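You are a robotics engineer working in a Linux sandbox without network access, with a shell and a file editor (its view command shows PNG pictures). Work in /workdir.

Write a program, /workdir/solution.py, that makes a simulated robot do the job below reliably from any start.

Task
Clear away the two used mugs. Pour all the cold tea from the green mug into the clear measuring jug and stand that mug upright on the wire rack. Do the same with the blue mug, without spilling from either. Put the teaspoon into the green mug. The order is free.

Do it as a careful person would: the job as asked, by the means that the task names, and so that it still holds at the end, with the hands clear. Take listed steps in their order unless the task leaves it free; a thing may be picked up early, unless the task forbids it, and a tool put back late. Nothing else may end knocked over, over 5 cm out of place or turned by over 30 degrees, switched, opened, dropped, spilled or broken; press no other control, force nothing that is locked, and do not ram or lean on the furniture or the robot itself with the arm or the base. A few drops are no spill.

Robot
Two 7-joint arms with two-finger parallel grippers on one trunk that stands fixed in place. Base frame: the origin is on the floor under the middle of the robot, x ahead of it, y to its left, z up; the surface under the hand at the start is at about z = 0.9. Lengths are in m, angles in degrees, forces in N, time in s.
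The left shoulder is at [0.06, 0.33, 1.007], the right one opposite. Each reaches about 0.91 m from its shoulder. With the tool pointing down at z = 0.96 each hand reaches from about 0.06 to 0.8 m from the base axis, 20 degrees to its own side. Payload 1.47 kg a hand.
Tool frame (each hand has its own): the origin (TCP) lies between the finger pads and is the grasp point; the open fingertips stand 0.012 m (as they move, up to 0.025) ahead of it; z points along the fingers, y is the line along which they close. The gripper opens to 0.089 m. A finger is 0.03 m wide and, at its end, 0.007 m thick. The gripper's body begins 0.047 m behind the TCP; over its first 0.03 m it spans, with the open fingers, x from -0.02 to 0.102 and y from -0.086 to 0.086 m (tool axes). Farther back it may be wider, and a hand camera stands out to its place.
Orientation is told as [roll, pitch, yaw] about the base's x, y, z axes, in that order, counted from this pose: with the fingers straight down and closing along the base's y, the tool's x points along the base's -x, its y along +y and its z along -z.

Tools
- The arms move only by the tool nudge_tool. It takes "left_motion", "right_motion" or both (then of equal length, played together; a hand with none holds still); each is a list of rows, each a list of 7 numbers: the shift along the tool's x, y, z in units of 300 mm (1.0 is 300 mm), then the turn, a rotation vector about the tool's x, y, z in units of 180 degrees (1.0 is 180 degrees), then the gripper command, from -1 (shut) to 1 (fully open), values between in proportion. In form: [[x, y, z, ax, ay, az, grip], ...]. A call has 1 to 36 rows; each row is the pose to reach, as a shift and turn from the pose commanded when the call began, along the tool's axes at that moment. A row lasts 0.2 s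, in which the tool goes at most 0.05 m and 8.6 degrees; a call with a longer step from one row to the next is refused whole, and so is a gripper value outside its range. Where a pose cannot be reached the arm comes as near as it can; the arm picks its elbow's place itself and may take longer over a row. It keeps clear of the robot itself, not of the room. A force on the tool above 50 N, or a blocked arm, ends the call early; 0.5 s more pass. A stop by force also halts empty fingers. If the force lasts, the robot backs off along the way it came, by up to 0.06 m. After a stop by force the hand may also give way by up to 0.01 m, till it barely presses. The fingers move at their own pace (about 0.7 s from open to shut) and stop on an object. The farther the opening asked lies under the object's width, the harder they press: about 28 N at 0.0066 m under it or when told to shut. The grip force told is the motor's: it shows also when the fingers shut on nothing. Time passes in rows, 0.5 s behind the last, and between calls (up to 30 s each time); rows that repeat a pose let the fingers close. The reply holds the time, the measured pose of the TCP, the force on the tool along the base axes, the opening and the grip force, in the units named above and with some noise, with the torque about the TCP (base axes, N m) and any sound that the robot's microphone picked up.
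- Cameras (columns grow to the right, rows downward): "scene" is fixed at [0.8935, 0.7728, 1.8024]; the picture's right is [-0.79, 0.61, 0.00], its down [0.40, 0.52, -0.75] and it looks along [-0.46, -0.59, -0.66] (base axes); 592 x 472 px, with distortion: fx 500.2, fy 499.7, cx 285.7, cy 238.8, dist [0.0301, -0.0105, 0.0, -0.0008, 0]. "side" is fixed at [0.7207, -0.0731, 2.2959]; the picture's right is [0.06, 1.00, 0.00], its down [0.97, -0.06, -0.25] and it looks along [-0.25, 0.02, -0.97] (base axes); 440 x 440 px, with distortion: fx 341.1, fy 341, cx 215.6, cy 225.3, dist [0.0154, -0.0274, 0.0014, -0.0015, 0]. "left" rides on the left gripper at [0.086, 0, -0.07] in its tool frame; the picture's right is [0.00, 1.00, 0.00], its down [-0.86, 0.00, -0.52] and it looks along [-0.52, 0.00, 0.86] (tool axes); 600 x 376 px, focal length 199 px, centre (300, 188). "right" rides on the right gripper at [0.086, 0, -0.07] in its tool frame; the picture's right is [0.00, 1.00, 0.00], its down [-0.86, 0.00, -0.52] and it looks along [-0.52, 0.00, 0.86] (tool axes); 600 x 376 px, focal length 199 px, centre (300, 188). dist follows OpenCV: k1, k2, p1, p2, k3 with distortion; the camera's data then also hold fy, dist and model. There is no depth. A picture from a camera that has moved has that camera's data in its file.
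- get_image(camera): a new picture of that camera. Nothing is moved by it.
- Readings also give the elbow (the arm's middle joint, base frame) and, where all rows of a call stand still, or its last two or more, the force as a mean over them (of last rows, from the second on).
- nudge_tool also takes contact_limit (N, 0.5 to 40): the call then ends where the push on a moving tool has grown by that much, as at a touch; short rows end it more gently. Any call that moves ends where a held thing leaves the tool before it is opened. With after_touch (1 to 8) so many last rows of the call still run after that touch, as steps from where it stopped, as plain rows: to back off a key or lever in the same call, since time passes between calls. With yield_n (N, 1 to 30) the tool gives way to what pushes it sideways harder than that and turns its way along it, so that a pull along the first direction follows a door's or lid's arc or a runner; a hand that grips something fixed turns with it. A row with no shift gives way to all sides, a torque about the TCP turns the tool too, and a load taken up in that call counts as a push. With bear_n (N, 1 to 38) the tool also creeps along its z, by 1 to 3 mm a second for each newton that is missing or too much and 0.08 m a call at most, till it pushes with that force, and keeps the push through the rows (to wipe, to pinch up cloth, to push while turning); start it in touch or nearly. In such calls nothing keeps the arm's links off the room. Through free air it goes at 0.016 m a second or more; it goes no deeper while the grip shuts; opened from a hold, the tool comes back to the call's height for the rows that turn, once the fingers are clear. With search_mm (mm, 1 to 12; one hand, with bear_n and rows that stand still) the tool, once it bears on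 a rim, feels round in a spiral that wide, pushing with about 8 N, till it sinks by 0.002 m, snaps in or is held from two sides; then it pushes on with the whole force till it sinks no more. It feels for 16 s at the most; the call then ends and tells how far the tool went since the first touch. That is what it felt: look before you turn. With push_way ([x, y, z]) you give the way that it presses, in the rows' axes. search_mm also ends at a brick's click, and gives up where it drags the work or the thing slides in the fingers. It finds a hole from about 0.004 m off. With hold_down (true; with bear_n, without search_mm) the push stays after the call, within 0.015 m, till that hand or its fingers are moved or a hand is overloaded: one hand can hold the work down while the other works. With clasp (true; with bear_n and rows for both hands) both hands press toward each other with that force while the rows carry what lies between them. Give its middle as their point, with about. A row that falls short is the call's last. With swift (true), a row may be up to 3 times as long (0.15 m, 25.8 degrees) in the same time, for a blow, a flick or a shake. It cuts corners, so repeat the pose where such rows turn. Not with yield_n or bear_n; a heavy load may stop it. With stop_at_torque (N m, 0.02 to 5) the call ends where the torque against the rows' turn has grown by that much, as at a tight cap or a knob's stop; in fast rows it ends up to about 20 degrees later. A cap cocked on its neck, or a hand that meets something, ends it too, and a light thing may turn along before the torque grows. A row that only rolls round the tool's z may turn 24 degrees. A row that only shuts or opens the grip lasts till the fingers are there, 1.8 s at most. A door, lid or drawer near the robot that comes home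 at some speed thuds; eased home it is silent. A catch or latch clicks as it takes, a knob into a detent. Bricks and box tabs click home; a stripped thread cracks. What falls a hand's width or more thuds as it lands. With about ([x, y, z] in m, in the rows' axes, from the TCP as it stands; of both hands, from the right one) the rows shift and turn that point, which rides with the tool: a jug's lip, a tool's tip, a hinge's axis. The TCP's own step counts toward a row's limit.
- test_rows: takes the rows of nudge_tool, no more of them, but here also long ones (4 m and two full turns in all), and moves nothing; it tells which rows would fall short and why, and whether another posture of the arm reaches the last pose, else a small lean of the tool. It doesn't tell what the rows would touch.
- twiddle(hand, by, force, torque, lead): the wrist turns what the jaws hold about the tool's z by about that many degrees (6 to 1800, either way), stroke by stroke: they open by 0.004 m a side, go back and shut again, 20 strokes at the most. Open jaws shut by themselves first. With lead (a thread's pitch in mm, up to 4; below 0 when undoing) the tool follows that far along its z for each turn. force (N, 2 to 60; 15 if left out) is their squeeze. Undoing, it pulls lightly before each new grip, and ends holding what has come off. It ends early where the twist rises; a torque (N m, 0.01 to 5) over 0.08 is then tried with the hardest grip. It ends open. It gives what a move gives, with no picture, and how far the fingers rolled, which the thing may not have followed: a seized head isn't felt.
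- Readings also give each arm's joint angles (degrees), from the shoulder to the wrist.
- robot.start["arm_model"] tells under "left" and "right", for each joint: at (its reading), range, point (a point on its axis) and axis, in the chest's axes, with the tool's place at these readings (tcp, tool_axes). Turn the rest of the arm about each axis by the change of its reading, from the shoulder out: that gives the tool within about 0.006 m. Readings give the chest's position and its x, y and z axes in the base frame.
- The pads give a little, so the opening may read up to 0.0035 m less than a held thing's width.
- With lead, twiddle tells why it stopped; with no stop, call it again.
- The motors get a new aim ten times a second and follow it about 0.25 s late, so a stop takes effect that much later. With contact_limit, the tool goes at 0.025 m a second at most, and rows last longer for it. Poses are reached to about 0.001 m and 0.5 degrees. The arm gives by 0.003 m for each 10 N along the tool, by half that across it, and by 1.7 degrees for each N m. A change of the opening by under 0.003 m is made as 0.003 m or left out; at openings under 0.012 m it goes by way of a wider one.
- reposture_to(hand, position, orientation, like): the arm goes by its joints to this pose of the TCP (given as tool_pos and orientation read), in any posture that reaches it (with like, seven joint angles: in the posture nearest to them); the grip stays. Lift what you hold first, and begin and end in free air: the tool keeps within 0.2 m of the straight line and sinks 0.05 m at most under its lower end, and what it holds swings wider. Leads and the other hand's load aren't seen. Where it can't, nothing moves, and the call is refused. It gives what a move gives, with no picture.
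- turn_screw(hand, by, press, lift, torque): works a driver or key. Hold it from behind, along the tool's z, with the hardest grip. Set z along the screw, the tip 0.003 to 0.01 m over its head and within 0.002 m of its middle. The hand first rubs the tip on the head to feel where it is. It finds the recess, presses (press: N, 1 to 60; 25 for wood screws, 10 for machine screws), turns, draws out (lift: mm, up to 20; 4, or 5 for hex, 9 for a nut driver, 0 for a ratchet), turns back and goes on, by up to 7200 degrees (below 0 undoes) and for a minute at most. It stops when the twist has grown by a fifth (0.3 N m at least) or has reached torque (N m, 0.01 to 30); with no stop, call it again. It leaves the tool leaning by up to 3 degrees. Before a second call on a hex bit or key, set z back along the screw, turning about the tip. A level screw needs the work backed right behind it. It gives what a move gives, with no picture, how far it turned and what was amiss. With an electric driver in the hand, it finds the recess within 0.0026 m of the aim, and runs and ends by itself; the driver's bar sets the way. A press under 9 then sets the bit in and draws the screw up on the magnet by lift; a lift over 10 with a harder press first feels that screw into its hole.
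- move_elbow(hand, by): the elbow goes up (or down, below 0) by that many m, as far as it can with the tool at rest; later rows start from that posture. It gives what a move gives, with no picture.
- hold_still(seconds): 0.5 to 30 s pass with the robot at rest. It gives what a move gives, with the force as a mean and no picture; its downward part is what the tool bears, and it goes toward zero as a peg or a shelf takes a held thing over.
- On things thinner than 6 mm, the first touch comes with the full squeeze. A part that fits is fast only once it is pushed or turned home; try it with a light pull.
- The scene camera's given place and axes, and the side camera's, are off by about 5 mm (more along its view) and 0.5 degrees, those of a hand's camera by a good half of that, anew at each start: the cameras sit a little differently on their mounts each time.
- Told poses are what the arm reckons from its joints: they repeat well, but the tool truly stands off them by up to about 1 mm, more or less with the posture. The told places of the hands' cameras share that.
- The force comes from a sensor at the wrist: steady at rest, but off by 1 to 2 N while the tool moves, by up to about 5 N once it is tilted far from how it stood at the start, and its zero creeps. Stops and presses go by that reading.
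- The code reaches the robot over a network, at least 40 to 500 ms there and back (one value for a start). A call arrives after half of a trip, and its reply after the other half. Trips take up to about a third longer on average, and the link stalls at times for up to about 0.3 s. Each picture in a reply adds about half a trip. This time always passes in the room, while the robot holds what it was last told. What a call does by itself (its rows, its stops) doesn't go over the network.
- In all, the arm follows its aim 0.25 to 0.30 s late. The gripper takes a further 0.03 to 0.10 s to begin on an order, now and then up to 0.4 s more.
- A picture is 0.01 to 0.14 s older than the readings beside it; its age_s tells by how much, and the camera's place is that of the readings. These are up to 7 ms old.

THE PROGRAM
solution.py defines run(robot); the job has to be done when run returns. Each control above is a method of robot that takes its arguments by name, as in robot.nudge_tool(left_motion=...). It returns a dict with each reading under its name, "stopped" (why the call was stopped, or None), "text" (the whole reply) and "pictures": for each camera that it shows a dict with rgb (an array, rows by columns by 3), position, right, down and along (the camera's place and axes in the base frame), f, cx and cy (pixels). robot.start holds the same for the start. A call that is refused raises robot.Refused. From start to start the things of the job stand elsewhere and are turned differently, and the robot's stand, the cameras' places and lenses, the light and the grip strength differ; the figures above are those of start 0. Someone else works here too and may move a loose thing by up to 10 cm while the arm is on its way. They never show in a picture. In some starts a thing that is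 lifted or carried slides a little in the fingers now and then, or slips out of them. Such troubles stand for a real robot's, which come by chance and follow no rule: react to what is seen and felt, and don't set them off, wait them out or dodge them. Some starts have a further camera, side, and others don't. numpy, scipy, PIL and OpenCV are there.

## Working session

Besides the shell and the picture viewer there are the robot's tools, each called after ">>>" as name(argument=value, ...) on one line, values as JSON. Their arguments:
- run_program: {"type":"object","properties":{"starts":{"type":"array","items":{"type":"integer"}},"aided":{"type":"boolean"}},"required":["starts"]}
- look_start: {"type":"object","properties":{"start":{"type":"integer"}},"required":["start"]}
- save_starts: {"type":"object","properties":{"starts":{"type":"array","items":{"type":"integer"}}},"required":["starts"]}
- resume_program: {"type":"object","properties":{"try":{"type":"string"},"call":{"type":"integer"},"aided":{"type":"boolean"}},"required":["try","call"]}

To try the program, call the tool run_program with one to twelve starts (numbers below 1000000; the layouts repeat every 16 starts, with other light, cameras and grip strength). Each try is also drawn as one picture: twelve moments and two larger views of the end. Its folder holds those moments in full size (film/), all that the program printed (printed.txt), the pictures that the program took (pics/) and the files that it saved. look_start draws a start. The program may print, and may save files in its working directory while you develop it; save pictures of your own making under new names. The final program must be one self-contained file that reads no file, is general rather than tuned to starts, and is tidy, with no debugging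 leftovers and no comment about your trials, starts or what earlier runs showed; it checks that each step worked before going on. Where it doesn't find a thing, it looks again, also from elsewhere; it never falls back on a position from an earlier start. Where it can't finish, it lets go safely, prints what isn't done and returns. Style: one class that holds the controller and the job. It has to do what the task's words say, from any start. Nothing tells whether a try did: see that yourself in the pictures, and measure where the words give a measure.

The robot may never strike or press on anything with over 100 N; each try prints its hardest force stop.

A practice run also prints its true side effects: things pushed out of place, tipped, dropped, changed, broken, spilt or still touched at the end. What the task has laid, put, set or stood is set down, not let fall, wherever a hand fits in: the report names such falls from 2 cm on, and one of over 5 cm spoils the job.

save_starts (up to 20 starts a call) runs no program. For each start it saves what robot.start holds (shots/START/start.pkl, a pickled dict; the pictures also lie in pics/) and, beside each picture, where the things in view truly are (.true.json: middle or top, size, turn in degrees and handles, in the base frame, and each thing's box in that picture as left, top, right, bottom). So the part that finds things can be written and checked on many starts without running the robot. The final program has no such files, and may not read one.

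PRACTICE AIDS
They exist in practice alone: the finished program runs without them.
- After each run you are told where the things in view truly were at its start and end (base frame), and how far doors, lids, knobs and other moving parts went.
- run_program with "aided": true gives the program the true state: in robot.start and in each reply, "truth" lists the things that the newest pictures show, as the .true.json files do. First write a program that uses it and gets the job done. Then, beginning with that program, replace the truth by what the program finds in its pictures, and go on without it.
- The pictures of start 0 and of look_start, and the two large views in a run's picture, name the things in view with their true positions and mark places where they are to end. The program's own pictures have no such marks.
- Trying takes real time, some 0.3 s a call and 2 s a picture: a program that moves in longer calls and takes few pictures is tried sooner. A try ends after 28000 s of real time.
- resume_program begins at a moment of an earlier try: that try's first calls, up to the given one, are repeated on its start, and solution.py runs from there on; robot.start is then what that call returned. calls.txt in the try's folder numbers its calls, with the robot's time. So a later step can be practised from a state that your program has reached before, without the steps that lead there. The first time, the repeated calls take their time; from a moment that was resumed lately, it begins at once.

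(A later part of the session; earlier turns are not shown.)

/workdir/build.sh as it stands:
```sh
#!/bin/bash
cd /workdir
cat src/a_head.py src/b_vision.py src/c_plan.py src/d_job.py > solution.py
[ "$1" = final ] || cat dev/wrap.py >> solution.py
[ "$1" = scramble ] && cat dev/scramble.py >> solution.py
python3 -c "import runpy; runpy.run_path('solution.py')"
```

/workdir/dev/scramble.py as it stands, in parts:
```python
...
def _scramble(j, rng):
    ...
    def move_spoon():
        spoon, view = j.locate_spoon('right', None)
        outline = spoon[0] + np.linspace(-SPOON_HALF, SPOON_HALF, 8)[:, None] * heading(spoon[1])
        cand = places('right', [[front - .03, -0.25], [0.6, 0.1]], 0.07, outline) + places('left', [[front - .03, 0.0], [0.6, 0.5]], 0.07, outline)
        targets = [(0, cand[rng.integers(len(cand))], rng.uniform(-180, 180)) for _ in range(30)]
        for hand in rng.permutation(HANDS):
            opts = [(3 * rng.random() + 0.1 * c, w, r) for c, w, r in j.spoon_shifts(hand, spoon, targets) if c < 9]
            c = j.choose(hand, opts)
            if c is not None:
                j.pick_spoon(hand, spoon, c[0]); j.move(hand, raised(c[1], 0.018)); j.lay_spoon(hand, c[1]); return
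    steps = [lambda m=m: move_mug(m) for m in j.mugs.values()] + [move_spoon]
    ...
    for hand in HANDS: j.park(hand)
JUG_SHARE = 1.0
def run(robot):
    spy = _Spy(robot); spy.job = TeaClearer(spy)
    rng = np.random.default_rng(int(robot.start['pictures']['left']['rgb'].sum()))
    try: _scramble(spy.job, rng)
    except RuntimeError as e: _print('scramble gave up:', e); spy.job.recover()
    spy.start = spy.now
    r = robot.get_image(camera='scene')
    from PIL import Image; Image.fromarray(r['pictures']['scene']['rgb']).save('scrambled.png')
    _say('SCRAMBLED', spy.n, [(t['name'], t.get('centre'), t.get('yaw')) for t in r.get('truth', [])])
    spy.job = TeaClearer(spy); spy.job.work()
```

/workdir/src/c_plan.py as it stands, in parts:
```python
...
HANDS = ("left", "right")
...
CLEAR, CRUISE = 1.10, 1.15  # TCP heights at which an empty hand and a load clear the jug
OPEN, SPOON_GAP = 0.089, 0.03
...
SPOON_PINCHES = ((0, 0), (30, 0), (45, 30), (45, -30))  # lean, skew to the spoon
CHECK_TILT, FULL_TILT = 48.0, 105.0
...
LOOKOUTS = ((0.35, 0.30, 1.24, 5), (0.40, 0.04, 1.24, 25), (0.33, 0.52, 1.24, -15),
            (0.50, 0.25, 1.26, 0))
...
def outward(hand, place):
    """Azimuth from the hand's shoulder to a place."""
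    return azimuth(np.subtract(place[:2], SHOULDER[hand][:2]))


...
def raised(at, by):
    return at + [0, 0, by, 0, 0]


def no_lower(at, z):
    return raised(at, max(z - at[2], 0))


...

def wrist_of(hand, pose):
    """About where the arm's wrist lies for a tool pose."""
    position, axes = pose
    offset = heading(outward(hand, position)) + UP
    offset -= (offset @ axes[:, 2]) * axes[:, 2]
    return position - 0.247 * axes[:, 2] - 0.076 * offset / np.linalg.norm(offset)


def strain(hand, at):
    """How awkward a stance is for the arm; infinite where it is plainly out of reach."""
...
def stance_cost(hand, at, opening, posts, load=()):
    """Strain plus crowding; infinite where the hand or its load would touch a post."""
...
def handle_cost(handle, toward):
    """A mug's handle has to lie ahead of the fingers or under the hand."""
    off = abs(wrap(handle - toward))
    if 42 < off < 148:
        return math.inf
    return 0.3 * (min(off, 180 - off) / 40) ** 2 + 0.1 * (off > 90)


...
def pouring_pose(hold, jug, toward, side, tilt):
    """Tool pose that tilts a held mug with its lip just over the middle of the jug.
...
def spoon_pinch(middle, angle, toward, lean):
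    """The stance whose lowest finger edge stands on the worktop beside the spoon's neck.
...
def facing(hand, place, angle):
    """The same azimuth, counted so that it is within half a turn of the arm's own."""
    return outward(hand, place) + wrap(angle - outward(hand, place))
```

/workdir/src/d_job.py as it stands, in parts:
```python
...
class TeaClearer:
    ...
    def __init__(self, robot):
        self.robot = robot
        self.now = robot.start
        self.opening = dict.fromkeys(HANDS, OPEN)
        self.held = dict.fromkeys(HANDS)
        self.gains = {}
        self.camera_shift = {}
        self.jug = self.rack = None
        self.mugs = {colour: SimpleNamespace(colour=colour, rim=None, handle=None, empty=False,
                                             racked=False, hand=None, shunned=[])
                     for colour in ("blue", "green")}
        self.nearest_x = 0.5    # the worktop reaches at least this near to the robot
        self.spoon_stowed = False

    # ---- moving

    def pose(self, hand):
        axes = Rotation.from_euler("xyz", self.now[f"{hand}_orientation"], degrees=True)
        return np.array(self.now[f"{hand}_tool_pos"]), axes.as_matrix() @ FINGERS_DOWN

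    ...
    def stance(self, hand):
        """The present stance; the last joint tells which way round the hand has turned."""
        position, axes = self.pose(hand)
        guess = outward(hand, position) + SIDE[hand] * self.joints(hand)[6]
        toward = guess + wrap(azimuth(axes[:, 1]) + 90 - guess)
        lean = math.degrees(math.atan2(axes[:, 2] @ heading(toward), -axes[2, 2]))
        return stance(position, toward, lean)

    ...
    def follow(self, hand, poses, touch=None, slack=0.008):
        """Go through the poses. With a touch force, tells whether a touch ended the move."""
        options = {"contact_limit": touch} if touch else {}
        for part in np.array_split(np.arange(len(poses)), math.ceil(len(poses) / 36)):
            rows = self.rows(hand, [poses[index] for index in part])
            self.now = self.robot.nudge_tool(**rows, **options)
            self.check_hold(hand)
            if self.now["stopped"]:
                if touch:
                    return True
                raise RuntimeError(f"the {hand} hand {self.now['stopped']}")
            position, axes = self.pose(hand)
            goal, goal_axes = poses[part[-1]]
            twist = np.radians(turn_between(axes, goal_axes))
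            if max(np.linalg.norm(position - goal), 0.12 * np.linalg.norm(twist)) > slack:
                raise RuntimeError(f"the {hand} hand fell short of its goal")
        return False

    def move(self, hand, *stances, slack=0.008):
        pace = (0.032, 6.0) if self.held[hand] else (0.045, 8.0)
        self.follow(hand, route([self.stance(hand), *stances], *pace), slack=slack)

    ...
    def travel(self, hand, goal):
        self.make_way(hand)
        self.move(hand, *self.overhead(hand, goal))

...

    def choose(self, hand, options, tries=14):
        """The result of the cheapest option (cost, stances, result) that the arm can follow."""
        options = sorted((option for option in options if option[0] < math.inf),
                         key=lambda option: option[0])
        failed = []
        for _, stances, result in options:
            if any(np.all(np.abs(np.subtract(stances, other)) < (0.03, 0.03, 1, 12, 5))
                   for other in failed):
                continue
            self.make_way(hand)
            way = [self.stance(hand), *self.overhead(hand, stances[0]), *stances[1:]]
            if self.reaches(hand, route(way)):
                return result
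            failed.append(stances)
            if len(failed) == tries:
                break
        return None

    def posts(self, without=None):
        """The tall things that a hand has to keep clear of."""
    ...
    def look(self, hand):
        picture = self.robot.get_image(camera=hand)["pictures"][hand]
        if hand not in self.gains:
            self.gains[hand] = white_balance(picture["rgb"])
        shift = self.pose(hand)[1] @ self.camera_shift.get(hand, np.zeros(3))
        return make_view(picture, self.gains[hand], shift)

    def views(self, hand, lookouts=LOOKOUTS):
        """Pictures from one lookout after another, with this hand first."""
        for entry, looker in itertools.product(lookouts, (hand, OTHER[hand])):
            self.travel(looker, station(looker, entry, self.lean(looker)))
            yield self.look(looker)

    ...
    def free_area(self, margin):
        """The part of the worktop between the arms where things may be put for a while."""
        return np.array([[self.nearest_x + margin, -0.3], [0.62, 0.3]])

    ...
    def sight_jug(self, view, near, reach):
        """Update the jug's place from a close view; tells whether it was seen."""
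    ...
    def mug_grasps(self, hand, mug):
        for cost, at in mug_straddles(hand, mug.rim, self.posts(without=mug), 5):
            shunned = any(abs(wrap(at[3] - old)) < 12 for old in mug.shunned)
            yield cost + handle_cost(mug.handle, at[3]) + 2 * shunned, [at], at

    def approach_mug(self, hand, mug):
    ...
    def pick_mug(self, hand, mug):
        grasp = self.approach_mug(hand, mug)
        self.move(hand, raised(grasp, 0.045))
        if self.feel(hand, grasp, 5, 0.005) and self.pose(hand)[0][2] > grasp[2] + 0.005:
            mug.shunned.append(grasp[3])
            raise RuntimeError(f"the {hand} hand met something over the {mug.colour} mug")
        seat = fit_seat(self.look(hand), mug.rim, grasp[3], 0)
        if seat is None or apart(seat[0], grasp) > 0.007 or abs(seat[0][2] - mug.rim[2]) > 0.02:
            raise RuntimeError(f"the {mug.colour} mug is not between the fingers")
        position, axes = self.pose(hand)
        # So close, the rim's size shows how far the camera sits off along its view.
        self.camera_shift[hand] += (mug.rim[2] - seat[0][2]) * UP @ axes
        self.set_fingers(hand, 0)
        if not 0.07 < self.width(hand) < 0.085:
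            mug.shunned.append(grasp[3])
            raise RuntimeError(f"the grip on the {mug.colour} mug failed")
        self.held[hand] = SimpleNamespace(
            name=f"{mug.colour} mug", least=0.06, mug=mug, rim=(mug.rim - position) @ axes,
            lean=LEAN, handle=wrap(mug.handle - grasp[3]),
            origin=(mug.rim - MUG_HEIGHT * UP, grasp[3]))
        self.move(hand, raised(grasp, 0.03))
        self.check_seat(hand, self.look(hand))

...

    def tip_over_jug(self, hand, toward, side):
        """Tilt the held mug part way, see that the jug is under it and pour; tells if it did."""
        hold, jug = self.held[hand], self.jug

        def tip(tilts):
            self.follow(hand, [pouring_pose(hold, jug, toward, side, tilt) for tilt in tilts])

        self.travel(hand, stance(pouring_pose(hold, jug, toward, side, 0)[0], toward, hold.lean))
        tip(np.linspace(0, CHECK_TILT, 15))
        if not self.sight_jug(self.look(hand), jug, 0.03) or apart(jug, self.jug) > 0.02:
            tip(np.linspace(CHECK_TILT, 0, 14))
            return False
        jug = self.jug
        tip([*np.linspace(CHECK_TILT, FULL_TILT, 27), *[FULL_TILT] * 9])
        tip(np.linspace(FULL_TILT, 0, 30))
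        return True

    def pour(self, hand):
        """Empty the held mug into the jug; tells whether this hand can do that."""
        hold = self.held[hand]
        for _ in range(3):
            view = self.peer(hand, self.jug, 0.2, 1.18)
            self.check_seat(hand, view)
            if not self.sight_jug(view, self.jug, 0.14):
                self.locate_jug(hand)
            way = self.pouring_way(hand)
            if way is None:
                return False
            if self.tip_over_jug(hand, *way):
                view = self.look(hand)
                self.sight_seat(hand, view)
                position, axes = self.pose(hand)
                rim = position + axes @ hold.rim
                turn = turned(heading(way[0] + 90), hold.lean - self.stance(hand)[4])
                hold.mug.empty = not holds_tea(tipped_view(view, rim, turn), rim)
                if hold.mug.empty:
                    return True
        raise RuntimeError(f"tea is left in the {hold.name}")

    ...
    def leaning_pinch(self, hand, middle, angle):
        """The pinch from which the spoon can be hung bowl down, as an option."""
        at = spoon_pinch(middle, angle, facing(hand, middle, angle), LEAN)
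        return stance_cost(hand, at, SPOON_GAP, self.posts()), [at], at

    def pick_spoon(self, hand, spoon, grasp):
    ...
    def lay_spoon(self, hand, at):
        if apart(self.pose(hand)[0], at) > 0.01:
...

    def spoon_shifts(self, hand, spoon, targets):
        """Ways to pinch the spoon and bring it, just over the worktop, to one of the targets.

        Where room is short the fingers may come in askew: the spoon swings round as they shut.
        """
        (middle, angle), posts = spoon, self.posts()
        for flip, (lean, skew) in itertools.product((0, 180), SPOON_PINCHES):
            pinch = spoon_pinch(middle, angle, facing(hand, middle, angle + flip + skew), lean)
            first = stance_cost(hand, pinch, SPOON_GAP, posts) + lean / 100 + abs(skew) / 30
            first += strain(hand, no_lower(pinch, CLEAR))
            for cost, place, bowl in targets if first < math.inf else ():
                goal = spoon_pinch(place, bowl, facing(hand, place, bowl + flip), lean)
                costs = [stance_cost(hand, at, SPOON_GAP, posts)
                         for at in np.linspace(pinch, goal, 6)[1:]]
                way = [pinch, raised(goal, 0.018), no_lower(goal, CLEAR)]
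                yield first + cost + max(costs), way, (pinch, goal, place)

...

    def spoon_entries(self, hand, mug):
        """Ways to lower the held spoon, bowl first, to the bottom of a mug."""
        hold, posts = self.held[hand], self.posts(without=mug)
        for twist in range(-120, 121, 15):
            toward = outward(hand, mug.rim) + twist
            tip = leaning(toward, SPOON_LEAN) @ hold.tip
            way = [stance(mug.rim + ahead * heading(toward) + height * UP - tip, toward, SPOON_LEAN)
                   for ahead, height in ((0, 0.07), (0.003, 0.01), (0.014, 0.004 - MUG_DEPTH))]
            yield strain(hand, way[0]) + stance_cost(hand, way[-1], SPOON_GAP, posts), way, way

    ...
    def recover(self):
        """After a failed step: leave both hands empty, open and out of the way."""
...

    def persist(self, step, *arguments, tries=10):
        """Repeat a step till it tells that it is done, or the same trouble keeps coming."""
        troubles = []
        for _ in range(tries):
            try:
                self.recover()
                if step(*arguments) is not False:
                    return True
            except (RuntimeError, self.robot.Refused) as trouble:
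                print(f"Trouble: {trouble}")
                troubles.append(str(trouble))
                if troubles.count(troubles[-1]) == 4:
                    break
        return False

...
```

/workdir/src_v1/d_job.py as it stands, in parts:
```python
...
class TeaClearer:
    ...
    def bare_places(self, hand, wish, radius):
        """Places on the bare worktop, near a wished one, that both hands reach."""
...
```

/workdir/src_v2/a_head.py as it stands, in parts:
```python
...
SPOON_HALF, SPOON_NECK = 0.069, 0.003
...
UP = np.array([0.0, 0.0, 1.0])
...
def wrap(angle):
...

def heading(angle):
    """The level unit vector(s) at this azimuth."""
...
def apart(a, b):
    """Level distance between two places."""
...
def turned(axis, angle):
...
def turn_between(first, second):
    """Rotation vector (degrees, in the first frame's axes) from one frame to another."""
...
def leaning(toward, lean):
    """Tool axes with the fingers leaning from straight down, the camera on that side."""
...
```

View /workdir/dev/t.png

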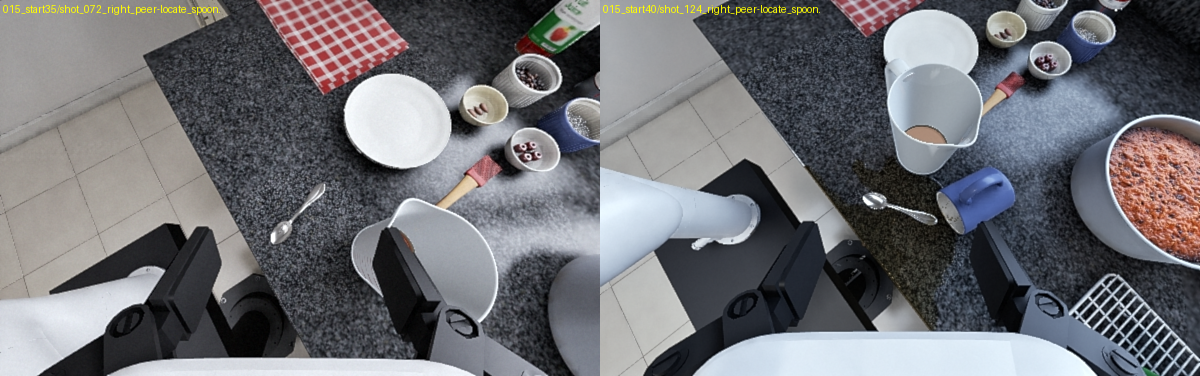

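```bash
cd /workdir && cp -r src src_v3 && python3 - <<'E'
def sub(f,a,b):
    s=open(f).read(); assert s.count(a)==1,(a,s.count(a)); open(f,'w').write(s.replace(a,b))
P='src/c_plan.py'; J='src/d_job.py'
# --- bridging
sub(P,'''def wrist_of(hand, pose):''','''def bridge(first, second):
    """Poses to put between two that are more than a step apart."""
    shift, turn = second[0] - first[0], turn_between(first[1], second[1])
    count = math.ceil(max(np.linalg.norm(shift) / 0.046, np.linalg.norm(turn) / 8.1, 1))
    return [(first[0] + share * shift, first[1] @ turned(turn, share))
            for share in np.arange(1, count) / count]


def alike(first, second):
    """Whether two stances, or two runs of them, are much the same."""
    return bool(np.all(np.abs(np.subtract(first, second)) < (0.03, 0.03, 0.03, 12, 5)))


def wrist_of(hand, pose):''')
sub(J,'''        options = {"contact_limit": touch} if touch else {}
''','''        options = {"contact_limit": touch} if touch else {}
        poses = bridge(self.pose(hand), poses[0]) + poses
''')
# --- shunning
sub(J,'''                                             racked=False, hand=None, shunned=[])''','''                                             racked=False, hand=None)''')
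sub(J,'''        self.spoon_stowed = False

''','''        self.spoon_stowed = False
        self.choice = None      # the hand and the stance that were chosen last
        self.shunned = []       # choices that have ended in trouble

''')
sub(J,'''    def choose(self, hand, options, tries=14):
        """The result of the cheapest option (cost, stances, result) that the arm can follow."""
        options = sorted((option for option in options if option[0] < math.inf),
                         key=lambda option: option[0])
        failed = []
        for _, stances, result in options:
            if any(np.all(np.abs(np.subtract(stances, other)) < (0.03, 0.03, 1, 12, 5))
                   for other in failed):
                continue
''','''    def aversion(self, hand, at):
        """The extra cost of a stance like those that have ended in trouble."""
        count = sum(hand == other and alike(at, old) for other, old in self.shunned)
        return (0, 1.5, math.inf)[min(count, 2)]

    def choose(self, hand, options, tries=14):
        """The result of the cheapest option (cost, stances, result) that the arm can follow."""
        options = [(cost + self.aversion(hand, stances[0]), stances, result)
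                   for cost, stances, result in options]
        failed = []
        for cost, stances, result in sorted(options, key=lambda option: option[0]):
            if cost == math.inf or len(failed) == tries:
                break
            if any(alike(stances, other) for other in failed):
                continue
''')
sub(J,'''                return result
            failed.append(stances)
            if len(failed) == tries:
                break
        return None
''','''                self.choice = hand, stances[0].copy()
                return result
            failed.append(stances)
        return None
''')
sub(J,'''            shunned = any(abs(wrap(at[3] - old)) < 12 for old in mug.shunned)
            yield cost + handle_cost(mug.handle, at[3]) + 2 * shunned, [at], at
''','''            yield cost + handle_cost(mug.handle, at[3]), [at], at
''')
s=open(J).read(); assert s.count("            mug.shunned.append(grasp[3])\n")==2; open(J,'w').write(s.replace("            mug.shunned.append(grasp[3])\n",""))
sub(J,'''        for _ in range(tries):
            try:
                self.recover()
''','''        for _ in range(tries):
            self.choice = None
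            try:
                self.recover()
''')
sub(J,'''                troubles.append(str(trouble))
''','''                self.shunned += [self.choice] if self.choice else []
                troubles.append(str(trouble))
''')
# --- pouring
a=open(J).read(); i=a.index("    def tip_over_jug"); j=a.index("    def pour(self")
a=a[:i]+'''    def tip_over_jug(self, hand, toward, side):
        """Tilt the held mug part way, see that the jug is under it and pour; tells if it did."""
        hold, jug = self.held[hand], self.jug

        def tip(goal, pace, dwell=0):
            axis = self.pose(hand)[1] @ leaning(0, hold.lean).T @ UP
            tilt = math.degrees(math.acos(min(axis[2], 1)))
            tilts = [*np.linspace(tilt, goal, 2 + int(abs(goal - tilt) / pace)), *[goal] * dwell]
            self.follow(hand, [pouring_pose(hold, jug, toward, side, tilt) for tilt in tilts],
                        slack=0.025)

        self.travel(hand, stance(pouring_pose(hold, jug, toward, side, 0)[0], toward, hold.lean))
        try:
            tip(CHECK_TILT, 3.5)
            if not self.sight_jug(self.look(hand), jug, 0.03) or apart(jug, self.jug) > 0.02:
                return False
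            jug = self.jug
            tip(FULL_TILT, 2.3, dwell=9)
            return True
        finally:
            tip(0, 3.7)

'''+a[j:]
# --- spoon
i=a.index("    def spoon_shifts"); j=a.index("    def spoon_entries")
a=a[:i]+'''    def spoon_targets(self, taker, spoon, view):
        """Bare places for the spoon that suit a hand's leaning pinch: (cost, middle, azimuth)."""
        middle, angle = spoon
        outline = middle + np.linspace(-SPOON_HALF, SPOON_HALF, 8)[:, None] * heading(angle)
        targets = []
        for (cost, place), twist in itertools.product(
                bare_places(view, self.free_area(0.01), 0.075, outline), range(-60, 61, 20)):
            bowl = outward(taker, place) + twist
            effort, _, at = self.leaning_pinch(taker, place, bowl)
            cost += effort + self.aversion(taker, at) + 2 * apart(place, middle)
            targets += [(cost, place, bowl)] if cost < math.inf else []
        return sorted(targets, key=lambda target: target[0])[:40]

    def spoon_shifts(self, hand, spoon, targets):
        """Ways to pinch the spoon and bring it to a target, low over the worktop if that is free.

        Where room is short the fingers may come in askew: the spoon swings round as they shut.
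        """
        (middle, angle), posts = spoon, self.posts()
        for flip, (lean, skew) in itertools.product((0, 180), SPOON_PINCHES):
            pinch = spoon_pinch(middle, angle, facing(hand, middle, angle + flip + skew), lean)
            first = stance_cost(hand, pinch, SPOON_GAP, posts) + lean / 100 + abs(skew) / 30
            first += strain(hand, no_lower(pinch, CLEAR))
            for cost, place, bowl in targets if first < math.inf else ():
                goal = spoon_pinch(place, bowl, facing(hand, place, bowl + flip), lean)
                costs = [stance_cost(hand, at, SPOON_GAP, posts)
                         for at in np.linspace(pinch, goal, 6)[1:]]
                effort, height = min((max(costs), 0), (costs[-1] + 2, CLEAR))
                carry = [no_lower(raised(at, 0.018), height) for at in (pinch, goal)]
                way = [pinch, *carry, goal, no_lower(goal, CLEAR)]
                yield first + cost + effort, way, (pinch, carry, goal, place)

    def turn_spoon(self, taker, spoon, first_view):
        """Bring the spoon to where a hand can take it leaning; returns its new place."""
        for view in itertools.chain([first_view], self.views(taker, LOOKOUTS[:2])):
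            targets = self.spoon_targets(taker, spoon, view)
            options = {hand: list(self.spoon_shifts(hand, spoon, targets)) for hand in HANDS}
            for hand in sorted(HANDS, key=lambda hand: min(
                    (option[0] for option in options[hand]), default=math.inf)):
                chosen = self.choose(hand, options[hand])
                if chosen is not None:
                    pinch, carry, goal, place = chosen
                    self.pick_spoon(hand, spoon, pinch)
                    self.move(hand, *carry, raised(goal, 0.018))
                    self.lay_spoon(hand, goal)
                    return place
        raise RuntimeError("neither hand has a way to the teaspoon")

'''+a[j:]
open(J,'w').write(a)
s=open('dev/scramble.py').read()
s=s.replace("j.pick_spoon(hand, spoon, c[0]); j.move(hand, raised(c[1], 0.018)); j.lay_spoon(hand, c[1]); return","j.pick_spoon(hand, spoon, c[0]); j.move(hand, *c[1], raised(c[2], 0.018)); j.lay_spoon(hand, c[2]); return").replace("JUG_SHARE = 1.0","JUG_SHARE = 0.7")
s=s.replace("int(robot.start['pictures']['left']['rgb'].sum())","int(robot.start['pictures']['left']['rgb'].sum())")
open('dev/scramble.py','w').write(s)
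E
./build.sh; awk 'length>100' src/*.py; grep -n "SCRAMBLED" runs/015_start35/log.txt | cut -c1-60; sed -n '198,204p' runs/015_start35/calls.txt | cut -c1-120; grep -n "shot 61" -B3 runs/015_start35/log.txt | cut -c1-150
```

```text
154:SCRAMBLED 111 [('mug', [0.532, 0.453, 0.947], 167.0), ('
198 356.3 s get_image
199 361.8 s nudge_tool
200 364.9 s nudge_tool
201 365.0 s get_image
202 367.4 s nudge_tool
203 367.5 s get_image
204 370.9 s nudge_tool
302-       find_rack [0.6522, [0.482, -0.346, 0.918], 87.0]
303-198 361.8 left park<make_way<travel [0.2831, 0.6213, 1.2606] q [-19, -53, -18, 126, -23, 60, 12] F [-0.6, 0.8, 0.0] w 0.0889  
304-199 364.9 right travel<hover_over<locate_mug [0.4946, -0.2533, 1.1503] q [3, -38, 6, 140, 8, 33, -6] F [-0.6, 0.4, 0.3] w 0.0889  
305:200   shot 61 right hover_over<locate_mug<stow_spoon 
```

```bash
cd /workdir && sed -n '109,114p' runs/015_start35/calls.txt; grep -h SCRAMBLED runs/015_start4[05]/log.txt | cut -c1-20; grep -n "" runs/015_start40/calls.txt | sed -n '100,112p' | cut -c1-60
```

```text
109 191.6 s nudge_tool
110 192.9 s nudge_tool
111 196.1 s nudge_tool
112 196.2 s get_image
113 204.3 s nudge_tool
114 205.6 s nudge_tool
SCRAMBLED 111 [('mug
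SCRAMBLED 111 [('mug
100:100 186.9 s get_image
101:101 188.9 s nudge_tool
102:102 190.2 s nudge_tool
103:103 190.4 s get_image
104:104 190.9 s test_rows
105:105 195.1 s nudge_tool
106:106 195.3 s get_image
107:107 197.1 s nudge_tool
108:108 199.4 s nudge_tool
109:109 200.7 s nudge_tool
110:110 202.4 s nudge_tool
111:111 206.9 s nudge_tool
112:112 207.1 s get_image
```

>>> resume_program(try="015_start35", call=111, aided=true)

```text
start 35: the program ran to its end; ended at 472 s after 152 calls; force stops 0; side effects: jug was pushed out of place; picture: runs/016_start35/film.png
truly, at the start (base frame, m): mug middle [0.402, 0.42, 0.947], turned -94.0 degrees; measuring jug middle [0.665, 0.07, 0.972], turned 0.0 degrees; rack top [0.479, -0.345, 0.918], turned 86.0 degrees; mug middle [0.444, -0.01, 0.947], turned 82.0 degrees; teaspoon middle [0.373, 0.171, 0.906], turned -95.0 degrees
truly, at the end (base frame, m): mug middle [0.485, -0.238, 0.965], turned 121.0 degrees; measuring jug middle [0.531, 0.131, 0.972], turned -107.0 degrees; rack top [0.479, -0.345, 0.918], turned 86.0 degrees; mug middle [0.5, -0.41, 0.965], turned 21.0 degrees; teaspoon middle [0.477, -0.257, 0.985], turned 10.0 degrees
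truly, parts that move: top drawer slides from 0 (shut) to 475 (open) mm: 0 at the start, 0 to 0 on the way, 0 at the end; second drawer slides from 0 (shut) to 475 (open) mm: 0 at the start, 0 to 0 on the way, 0 at the end; kettle switch turns from 0 (shut) to 14 (open) degrees: 0 at the start, 0 to 0 on the way, 0 at the end; left middle cupboard door turns from 0 (shut) to 108 (open) degrees: 0 at the start, 0 to 0 on the way, 0 at the end; right cupboard drawer slides from 0 (shut) to 475 (open) mm: 0 at the start, 0 to 0 on the way, 0 at the end
Trouble: the grip on the teaspoon failed
Done.
```

```bash
cd /workdir && sed -n '/stow_spoon/,$p' runs/016_start35/log.txt | grep -v "fit_rim\|find_handle\|find_mug\|shot\|feel" | cut -c1-150 | sed -n '3,48p'; ./build.sh scramble
```

```text
       find_spoon [0.6831, [0.459, 0.283, 0.906], 192.0]
88 364.2 right travel<peer<locate_spoon [0.4262, 0.2328, 1.1506] q [16, 11, 44, 98, -15, 30, 10] F [-0.5, 0.6, 0.2] w 0.0889  
       find_spoon [0.7937, [0.458, 0.28, 0.906], 192.0]
       find_spoon [0.8086, [0.458, 0.28, 0.906], 194.0]
90 368.6 right travel<views<turn_spoon [0.3517, -0.3005, 1.2415] q [0, -64, 2, 136, 5, 62, -4] F [-0.1, 0.4, 0.0] w 0.0889  
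92 372.1 right park<make_way<choose [0.2786, -0.6194, 1.2618] q [-29, -51, -14, 127, -15, 59, 6] F [-0.3, 0.2, -0.1] w 0.0889  
93   test left hand would fall short: row 29, 30, 31, 32, 33, 34, 35, 36 (row 29: the arm is stretched; short by 0.012 m and 120.0 degrees; another po
94   test left hand would fall short: row 28, 29, 30, 31, 32, 33, 34, 35, 36 (row 28: the arm is stretched; short by 0.008 m and 89.0 degrees; another
95   test left hand would fall short: row 27, 28, 29, 30, 31, 32, 33, 34, 35, 36 (row 27: the arm is stretched; short by 0.006 m and 118.0 degrees; no
96   test left hand would fall short: row 29, 30, 31, 32, 33, 34, 35, 36 (row 29: the arm is stretched; short by 0.012 m and 127.0 degrees; another po
97   test left hand would fall short: row 26, 27, 28, 29, 30, 31, 34, 35, 36 (row 26: joint 7 at its end (1 is at the shoulder); short by 0.002 m and 
98   test left hand would fall short: row 26, 27, 28, 29, 30, 31, 32, 34, 35, 36 (row 26: the arm is stretched; short by 0.006 m and 93.0 degrees; no 
99   test every row is in reach
100 376.4 left travel<pick_spoon<turn_spoon [0.4553, 0.2788, 0.9949] q [0, -15, 6, 127, 2, 67, 20] F [0.0, 0.3, 0.0] w 0.0297  
       find_spoon [0.6465, [0.455, 0.281, 0.906], 198.0]
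       find_spoon [0.6974, [0.455, 0.281, 0.906], 196.0]
102 379.4 left pick_spoon<turn_spoon<stow_spoon [0.452, 0.28, 0.9428] q [0, -13, 7, 134, 2, 58, 22] F [0.0, 0.0, -0.1] w 0.0297  
104 383.8 left pick_spoon<turn_spoon<stow_spoon [0.4526, 0.2804, 0.9256] q [0, -12, 7, 136, 2, 55, 22] F [-0.2, 0.2, -0.1] w 0.0297  
105 385.1 left set_fingers<pick_spoon<turn_spoon [0.4528, 0.2803, 0.9257] q [0, -11, 7, 136, 2, 55, 22] F [-0.1, 0.0, -0.2] w 0.0073  
106 386.4 left pick_spoon<turn_spoon<stow_spoon [0.4524, 0.2806, 0.9435] q [0, -13, 7, 134, 2, 58, 22] F [-0.4, 0.4, -0.4] w 0.0073  
107 394.2 left turn_spoon<stow_spoon [0.5129, -0.0171, 0.9417] q [19, 22, 22, 94, -9, 65, -82] F [-0.5, 0.4, -0.1] w 0.0073  
109 397.6 left set_fingers<let_go<lay_spoon [0.5116, -0.0175, 0.9261] q [19, 22, 22, 96, -9, 63, -82] F [-0.3, 0.2, -0.3] w 0.0206  
110 399.4 left let_go<lay_spoon<turn_spoon [0.5114, -0.0183, 1.1002] q [21, 22, 24, 68, -9, 92, -83] F [-0.2, -0.2, 0.3] w 0.0206  
111 405.2 left park<make_way<travel [0.2809, 0.6196, 1.262] q [-47, -48, -5, 127, 1, 57, -7] F [-0.6, 0.8, -0.5] w 0.0889  
112 409.1 right travel<peer<locate_spoon [0.4605, -0.0538, 1.1498] q [19, -29, 13, 134, 14, 30, -10] F [-0.5, 0.0, 0.5] w 0.0889  
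       find_spoon [0.8136, [0.511, -0.021, 0.906], 54.0]
       find_spoon [0.8154, [0.512, -0.02, 0.906], 54.0]
114   test every row is in reach
115 412.0 right travel<pick_spoon<stow_spoon [0.5089, -0.0236, 0.9981] q [43, -6, -8, 134, 56, 16, -70] F [-0.4, 0.6, 0.0] w 0.0304  
       find_spoon [0.8529, [0.511, -0.021, 0.906], 54.0]
       find_spoon [0.8536, [0.511, -0.021, 0.906], 54.0]
117 415.0 right pick_spoon<stow_spoon [0.5093, -0.024, 0.9465] q [45, 0, -9, 134, 77, 13, -90] F [-0.3, 0.2, 0.3] w 0.0304  
119 419.5 right pick_spoon<stow_spoon [0.5084, -0.0244, 0.9291] q [45, 2, -8, 133, 85, 12, -97] F [-0.1, 0.2, 0.1] w 0.0304  
120 420.7 right set_fingers<pick_spoon<stow_spoon [0.5084, -0.0244, 0.9291] q [45, 2, -8, 133, 85, 12, -97] F [0.0, 0.2, 0.3] w 0.0  
PRINT Trouble: the grip on the teaspoon failed
121 421.8 right set_fingers<let_go<recover [0.5084, -0.0244, 0.9291] q [45, 2, -8, 133, 85, 12, -97] F [0.1, 0.2, 0.2] w 0.014  
122 423.7 right let_go<recover [0.5083, -0.0248, 1.0999] q [35, -14, -4, 128, 33, 28, -46] F [0.1, 0.0, 0.1] w 0.014  
123 425.9 right travel<hover_over<locate_mug [0.4958, -0.2539, 1.1494] q [2, -38, 6, 141, 9, 32, -7] F [-0.5, 0.5, -0.1] w 0.0889  
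       edges_inside 0.0521
125 428.4 right travel<views<locate_spoon [0.4003, -0.0396, 1.2398] q [9, -38, 25, 122, 10, 49, 7] F [-0.2, -0.2, 0.3] w 0.0889  
       find_spoon [0.8017, [0.451, -0.005, 0.906], 54.0]
127 430.9 right travel<peer<locate_spoon [0.4055, -0.043, 1.1499] q [23, -37, 14, 139, 18, 33, -14] F [-0.4, 0.4, 0.6] w 0.0889  
       find_spoon [0.7927, [0.452, -0.004, 0.906], 54.0]
       find_spoon [0.8198, [0.451, -0.005, 0.906], 52.0]
129   test every row is in reach
130 433.6 right travel<pick_spoon<stow_spoon [0.4477, -0.0085, 0.9977] q [49, -14, -6, 145, 48, 8, -55] F [-0.3, 0.3, 0.3] w 0.0297  
```

>>> run_program(starts=[48,49,50,52,53,54,55,57,58,59,60,62], aided=true)

```text
start 48: the program ran to its end; ended at 497 s after 274 calls; force stops 0; side effects: none; picture: runs/017_start48/film.png
truly, at the start (base frame, m): mug middle [0.403, 0.49, 0.947], turned 137.0 degrees; measuring jug middle [0.665, 0.02, 0.972], turned 0.0 degrees; rack top [0.538, -0.573, 0.918], turned 90.0 degrees; mug middle [0.477, -0.102, 0.947], turned 90.0 degrees; teaspoon middle [0.487, 0.141, 0.906], turned -167.0 degrees
truly, at the end (base frame, m): mug middle [0.539, -0.474, 0.965], turned 142.0 degrees; measuring jug middle [0.665, 0.02, 0.972], turned 0.0 degrees; rack top [0.538, -0.573, 0.918], turned 90.0 degrees; mug middle [0.531, -0.633, 0.965], turned 141.0 degrees; teaspoon middle [0.539, -0.498, 0.986], turned 42.0 degrees; cooling rack middle [0.538, -0.573, 0.909], turned 90.0 degrees
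truly, parts that move: top drawer slides from 0 (shut) to 475 (open) mm: 0 at the start, 0 to 0 on the way, 0 at the end; kettle switch turns from 0 (shut) to 14 (open) degrees: 0 at the start, 0 to 0 on the way, 0 at the end; left middle cupboard door turns from 0 (shut) to 108 (open) degrees: 0 at the start, 0 to 0 on the way, 0 at the end; right cupboard drawer slides from 0 (shut) to 475 (open) mm: 0 at the start, 0 to 0 on the way, 0 at the end; kitchen scale tare button slides from 0 (shut) to 2 (open) mm: -0 at the start, -0 to -0 on the way, -0 at the end
Done.

start 49: the program ran to its end; ended at 384 s after 198 calls; force stops 0; side effects: none; picture: runs/017_start49/film.png
truly, at the start (base frame, m): mug middle [0.465, 0.337, 0.947], turned -19.0 degrees; measuring jug middle [0.665, 0.07, 0.972], turned 0.0 degrees; rack top [0.5, -0.35, 0.918], turned -90.0 degrees; mug middle [0.396, -0.066, 0.947], turned 168.0 degrees; teaspoon middle [0.521, 0.078, 0.906], turned 73.0 degrees
truly, at the end (base frame, m): mug middle [0.529, -0.463, 0.965], turned -12.0 degrees; measuring jug middle [0.665, 0.07, 0.972], turned 0.0 degrees; rack top [0.5, -0.35, 0.918], turned -90.0 degrees; mug middle [0.499, -0.289, 0.965], turned 136.0 degrees; teaspoon middle [0.49, -0.453, 0.988], turned -15.0 degrees
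truly, parts that move: top drawer slides from 0 (shut) to 475 (open) mm: 0 at the start, 0 to 0 on the way, 0 at the end; right cupboard drawer slides from 0 (shut) to 475 (open) mm: 0 at the start, 0 to 0 on the way, 0 at the end
Done.

start 50: the program ran to its end; ended at 472 s after 228 calls; force stops 0; side effects: none; picture: runs/017_start50/film.png
truly, at the start (base frame, m): mug middle [0.356, 0.403, 0.947], turned -179.0 degrees; measuring jug middle [0.615, 0.07, 0.972], turned 0.0 degrees; rack top [0.45, -0.35, 0.918], turned -90.0 degrees; mug middle [0.455, -0.044, 0.947], turned 76.0 degrees; teaspoon middle [0.393, 0.13, 0.906], turned -142.0 degrees
truly, at the end (base frame, m): mug middle [0.417, -0.21, 0.965], turned 117.0 degrees; measuring jug middle [0.615, 0.07, 0.972], turned 0.0 degrees; rack top [0.45, -0.35, 0.918], turned -90.0 degrees; mug middle [0.464, -0.339, 0.965], turned -60.0 degrees; teaspoon middle [0.408, -0.231, 0.986], turned 16.0 degrees
truly, parts that move: top drawer slides from 0 (shut) to 475 (open) mm: 0 at the start, 0 to 0 on the way, 0 at the end
scramble: the teaspoon is not where it was seen
Done.

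start 52: the program ran to its end; ended at 438 s after 243 calls; force stops 0; side effects: none; picture: runs/017_start52/film.png
truly, at the start (base frame, m): mug middle [0.435, 0.266, 0.947], turned 123.0 degrees; measuring jug middle [0.615, -0.03, 0.972], turned 0.0 degrees; rack top [0.43, -0.429, 0.918], turned -83.0 degrees; mug middle [0.361, -0.067, 0.947], turned 62.0 degrees; teaspoon middle [0.419, 0.106, 0.906], turned 158.0 degrees
truly, at the end (base frame, m): mug middle [0.439, -0.544, 0.965], turned -157.0 degrees; measuring jug middle [0.615, -0.03, 0.972], turned 0.0 degrees; rack top [0.43, -0.429, 0.918], turned -83.0 degrees; mug middle [0.425, -0.345, 0.965], turned 119.0 degrees; teaspoon middle [0.44, -0.53, 0.986], turned -28.0 degrees; cooling rack middle [0.43, -0.429, 0.909], turned -83.0 degrees
truly, parts that move: top drawer slides from 0 (shut) to 475 (open) mm: 0 at the start, 0 to 0 on the way, 0 at the end; right cupboard drawer slides from 0 (shut) to 475 (open) mm: 0 at the start, 0 to 0 on the way, 0 at the end; left middle cupboard door turns from 0 (shut) to 108 (open) degrees: 0 at the start, 0 to 0 on the way, 0 at the end
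scramble: the teaspoon is not where it was seen
Trouble: it found no way there; nothing moved
Trouble: the grip on the teaspoon failed
Done.

start 53: the program ran to its end; ended at 547 s after 251 calls; force stops 0; side effects: none; picture: runs/017_start53/film.png
truly, at the start (base frame, m): mug middle [0.393, 0.42, 0.947], turned 174.0 degrees; measuring jug middle [0.665, 0.07, 0.972], turned 0.0 degrees; rack top [0.488, -0.523, 0.918], turned 72.0 degrees; mug middle [0.476, -0.117, 0.947], turned -21.0 degrees; teaspoon middle [0.552, 0.225, 0.906], turned 89.0 degrees
truly, at the end (base frame, m): mug middle [0.508, -0.437, 0.965], turned 175.0 degrees; measuring jug middle [0.665, 0.07, 0.972], turned 0.0 degrees; rack top [0.488, -0.523, 0.918], turned 72.0 degrees; mug middle [0.477, -0.61, 0.965], turned -78.0 degrees; teaspoon middle [0.509, -0.439, 0.985], turned 2.0 degrees; cooling rack middle [0.488, -0.523, 0.909], turned 72.0 degrees
truly, parts that move: top drawer slides from 0 (shut) to 475 (open) mm: 0 at the start, 0 to 0 on the way, 0 at the end; right cupboard drawer slides from 0 (shut) to 475 (open) mm: 0 at the start, 0 to 0 on the way, 0 at the end; kitchen scale tare button slides from 0 (shut) to 2 (open) mm: -0 at the start, -0 to -0 on the way, -0 at the end
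scramble: the left hand fell short of its goal
Done.

start 54: the program ran to its end; ended at 552 s after 265 calls; force stops 0; side effects: jug was pushed out of place; picture: runs/017_start54/film.png
truly, at the start (base frame, m): mug middle [0.403, 0.468, 0.947], turned 28.0 degrees; measuring jug middle [0.615, 0.02, 0.972], turned 0.0 degrees; rack top [0.449, -0.604, 0.918], turned 67.0 degrees; mug middle [0.414, -0.12, 0.947], turned -86.0 degrees; teaspoon middle [0.361, -0.002, 0.906], turned -157.0 degrees
truly, at the end (base frame, m): mug middle [0.496, -0.542, 0.965], turned -79.0 degrees; measuring jug middle [0.473, 0.081, 0.972], turned 159.0 degrees; rack top [0.449, -0.604, 0.918], turned 67.0 degrees; mug middle [0.445, -0.69, 0.965], turned -52.0 degrees; teaspoon middle [0.473, -0.515, 0.988], turned -24.0 degrees; cooling rack middle [0.449, -0.604, 0.909], turned 67.0 degrees
truly, parts that move: top drawer slides from 0 (shut) to 475 (open) mm: 0 at the start, 0 to 0 on the way, 0 at the end; right cupboard drawer slides from 0 (shut) to 475 (open) mm: 0 at the start, 0 to 0 on the way, 0 at the end; kitchen scale tare button slides from 0 (shut) to 2 (open) mm: -0 at the start, -0 to -0 on the way, -0 at the end
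scramble: the right hand fell short of its goal
scramble: the right hand fell short of its goal
Trouble: the grip on the teaspoon failed
Done.

start 55: the program ran to its end; ended at 620 s after 271 calls; force stops 0; side effects: none; picture: runs/017_start55/film.png
truly, at the start (base frame, m): mug middle [0.486, 0.206, 0.947], turned 38.0 degrees; measuring jug middle [0.715, 0.02, 0.972], turned 0.0 degrees; rack top [0.512, -0.422, 0.918], turned 92.0 degrees; mug middle [0.513, -0.126, 0.947], turned -179.0 degrees; teaspoon middle [0.467, 0.051, 0.906], turned 147.0 degrees; cooling rack middle [0.512, -0.422, 0.909], turned 92.0 degrees
truly, at the end (base frame, m): mug middle [0.537, -0.446, 0.965], turned 15.0 degrees; measuring jug middle [0.715, 0.02, 0.972], turned 0.0 degrees; rack top [0.512, -0.422, 0.918], turned 92.0 degrees; mug middle [0.504, -0.28, 0.965], turned 126.0 degrees; teaspoon middle [0.505, -0.442, 0.985], turned -29.0 degrees
truly, parts that move: top drawer slides from 0 (shut) to 475 (open) mm: 0 at the start, 0 to 0 on the way, 0 at the end; left middle cupboard door turns from 0 (shut) to 108 (open) degrees: 0 at the start, 0 to 0 on the way, 0 at the end; kettle switch turns from 0 (shut) to 14 (open) degrees: 0 at the start, 0 to 0 on the way, 0 at the end; second drawer slides from 0 (shut) to 475 (open) mm: 0 at the start, 0 to 0 on the way, 0 at the end
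Trouble: the teaspoon slipped out of the right hand
Done.

start 57: the program ran to its end; ended at 456 s after 249 calls; force stops 0; side effects: none; picture: runs/017_start57/film.png
truly, at the start (base frame, m): mug middle [0.384, 0.348, 0.947], turned 147.0 degrees; measuring jug middle [0.615, 0.02, 0.972], turned 0.0 degrees; rack top [0.426, -0.505, 0.918], turned 97.0 degrees; mug middle [0.453, -0.063, 0.947], turned 76.0 degrees; teaspoon middle [0.335, 0.183, 0.906], turned -99.0 degrees
truly, at the end (base frame, m): mug middle [0.414, -0.36, 0.965], turned 122.0 degrees; measuring jug middle [0.615, 0.02, 0.972], turned 0.0 degrees; rack top [0.426, -0.505, 0.918], turned 97.0 degrees; mug middle [0.46, -0.575, 0.965], turned -2.0 degrees; teaspoon middle [0.405, -0.372, 0.986], turned -6.0 degrees; cooling rack middle [0.426, -0.505, 0.909], turned 97.0 degrees
truly, parts that move: top drawer slides from 0 (shut) to 475 (open) mm: 0 at the start, 0 to 0 on the way, 0 at the end; kettle switch turns from 0 (shut) to 14 (open) degrees: 0 at the start, 0 to 0 on the way, 0 at the end; right cupboard drawer slides from 0 (shut) to 475 (open) mm: 0 at the start, 0 to 0 on the way, 0 at the end
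Trouble: the grip on the teaspoon failed
Done.

start 58: the program ran to its end; ended at 1645 s after 800 calls; force stops 0; side effects: jug tipped; jug was pushed out of place; jug was dropped, not set down; picture: runs/017_start58/film.png
truly, at the start (base frame, m): mug middle [0.469, 0.424, 0.947], turned 23.0 degrees; measuring jug middle [0.504, -0.074, 0.972], turned 140.0 degrees; rack top [0.519, -0.631, 0.918], turned 93.0 degrees; mug middle [0.531, -0.282, 0.947], turned 65.0 degrees; teaspoon middle [0.438, 0.224, 0.906], turned 30.0 degrees
truly, at the end (base frame, m): mug middle [0.554, 0.129, 0.947], turned -33.0 degrees; measuring jug middle [0.365, -0.091, 0.063], turned -2.0 degrees; rack top [0.519, -0.631, 0.918], turned 93.0 degrees; mug middle [0.593, -0.012, 0.947], turned 89.0 degrees; teaspoon middle [0.468, 0.028, 0.906], turned -73.0 degrees; cooling rack middle [0.519, -0.631, 0.909], turned 93.0 degrees
truly, parts that move: top drawer slides from 0 (shut) to 475 (open) mm: 0 at the start, 0 to 0 on the way, 0 at the end; second drawer slides from 0 (shut) to 475 (open) mm: 0 at the start, 0 to 0 on the way, 0 at the end
Trouble: the jug was not found
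Trouble: the jug was not found
Trouble: the jug was not found
Trouble: the jug was not found
Trouble: the jug was not found
Trouble: the jug was not found
Trouble: the jug was not found
Trouble: the right hand fell short of its goal
Trouble: the jug was not found
Trouble: the jug was not found
Not done: the blue mug is not emptied; the green mug is not emptied; the teaspoon is not in the green mug

start 59: the program ran to its end; ended at 370 s after 211 calls; force stops 0; side effects: jug was pushed out of place; picture: runs/017_start59/film.png
truly, at the start (base frame, m): mug middle [0.4, 0.15, 0.947], turned 9.0 degrees; measuring jug middle [0.665, 0.02, 0.972], turned 0.0 degrees; rack top [0.546, -0.569, 0.918], turned 85.0 degrees; mug middle [0.469, -0.179, 0.947], turned 103.0 degrees; teaspoon middle [0.457, 0.003, 0.906], turned 49.0 degrees
truly, at the end (base frame, m): mug middle [0.541, -0.469, 0.965], turned 159.0 degrees; measuring jug middle [0.551, 0.131, 0.972], turned 40.0 degrees; rack top [0.546, -0.569, 0.918], turned 85.0 degrees; mug middle [0.557, -0.643, 0.965], turned -23.0 degrees; teaspoon middle [0.545, -0.489, 0.986], turned 43.0 degrees; cooling rack middle [0.546, -0.569, 0.909], turned 85.0 degrees
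truly, parts that move: top drawer slides from 0 (shut) to 475 (open) mm: 0 at the start, 0 to 0 on the way, 0 at the end; right cupboard drawer slides from 0 (shut) to 475 (open) mm: 0 at the start, 0 to 0 on the way, 0 at the end; kitchen scale tare button slides from 0 (shut) to 2 (open) mm: -0 at the start, -0 to -0 on the way, -0 at the end; left middle cupboard door turns from 0 (shut) to 108 (open) degrees: 0 at the start, 0 to 0 on the way, 0 at the end
Done.

start 60: the program ran to its end; ended at 377 s after 209 calls; force stops 0; side effects: none; picture: runs/017_start60/film.png
truly, at the start (base frame, m): mug middle [0.423, 0.437, 0.947], turned 3.0 degrees; measuring jug middle [0.665, 0.02, 0.972], turned 0.0 degrees; rack top [0.476, -0.412, 0.918], turned 90.0 degrees; mug middle [0.493, -0.073, 0.947], turned 77.0 degrees; teaspoon middle [0.495, 0.142, 0.906], turned 49.0 degrees; cooling rack middle [0.476, -0.412, 0.909], turned 90.0 degrees
truly, at the end (base frame, m): mug middle [0.502, -0.502, 0.965], turned 14.0 degrees; measuring jug middle [0.665, 0.02, 0.972], turned 0.0 degrees; rack top [0.476, -0.412, 0.918], turned 90.0 degrees; mug middle [0.504, -0.352, 0.965], turned -32.0 degrees; teaspoon middle [0.468, -0.499, 0.986], turned -22.0 degrees; cooling rack middle [0.476, -0.412, 0.909], turned 90.0 degrees
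truly, parts that move: top drawer slides from 0 (shut) to 475 (open) mm: 0 at the start, 0 to 0 on the way, 0 at the end; left middle cupboard door turns from 0 (shut) to 108 (open) degrees: 0 at the start, 0 to 0 on the way, 0 at the end; right cupboard drawer slides from 0 (shut) to 475 (open) mm: 0 at the start, 0 to 0 on the way, 0 at the end
Done.

start 62: the program ran to its end; ended at 482 s after 250 calls; force stops 0; side effects: none; picture: runs/017_start62/film.png
truly, at the start (base frame, m): mug middle [0.448, 0.179, 0.947], turned 162.0 degrees; measuring jug middle [0.665, 0.02, 0.972], turned 0.0 degrees; rack top [0.451, -0.49, 0.918], turned -88.0 degrees; mug middle [0.476, -0.116, 0.947], turned 101.0 degrees; teaspoon middle [0.427, 0.04, 0.906], turned -139.0 degrees
truly, at the end (base frame, m): mug middle [0.45, -0.527, 0.966], turned -165.0 degrees; measuring jug middle [0.665, 0.02, 0.972], turned 0.0 degrees; rack top [0.451, -0.49, 0.918], turned -88.0 degrees; mug middle [0.472, -0.37, 0.965], turned -33.0 degrees; teaspoon middle [0.459, -0.52, 0.981], turned -26.0 degrees; cooling rack middle [0.451, -0.49, 0.909], turned -88.0 degrees
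truly, parts that move: top drawer slides from 0 (shut) to 475 (open) mm: 0 at the start, 0 to 0 on the way, 0 at the end; right cupboard drawer slides from 0 (shut) to 475 (open) mm: 0 at the start, 0 to 0 on the way, 0 at the end; left middle cupboard door turns from 0 (shut) to 108 (open) degrees: 0 at the start, 0 to 0 on the way, 0 at the end
Done.
```

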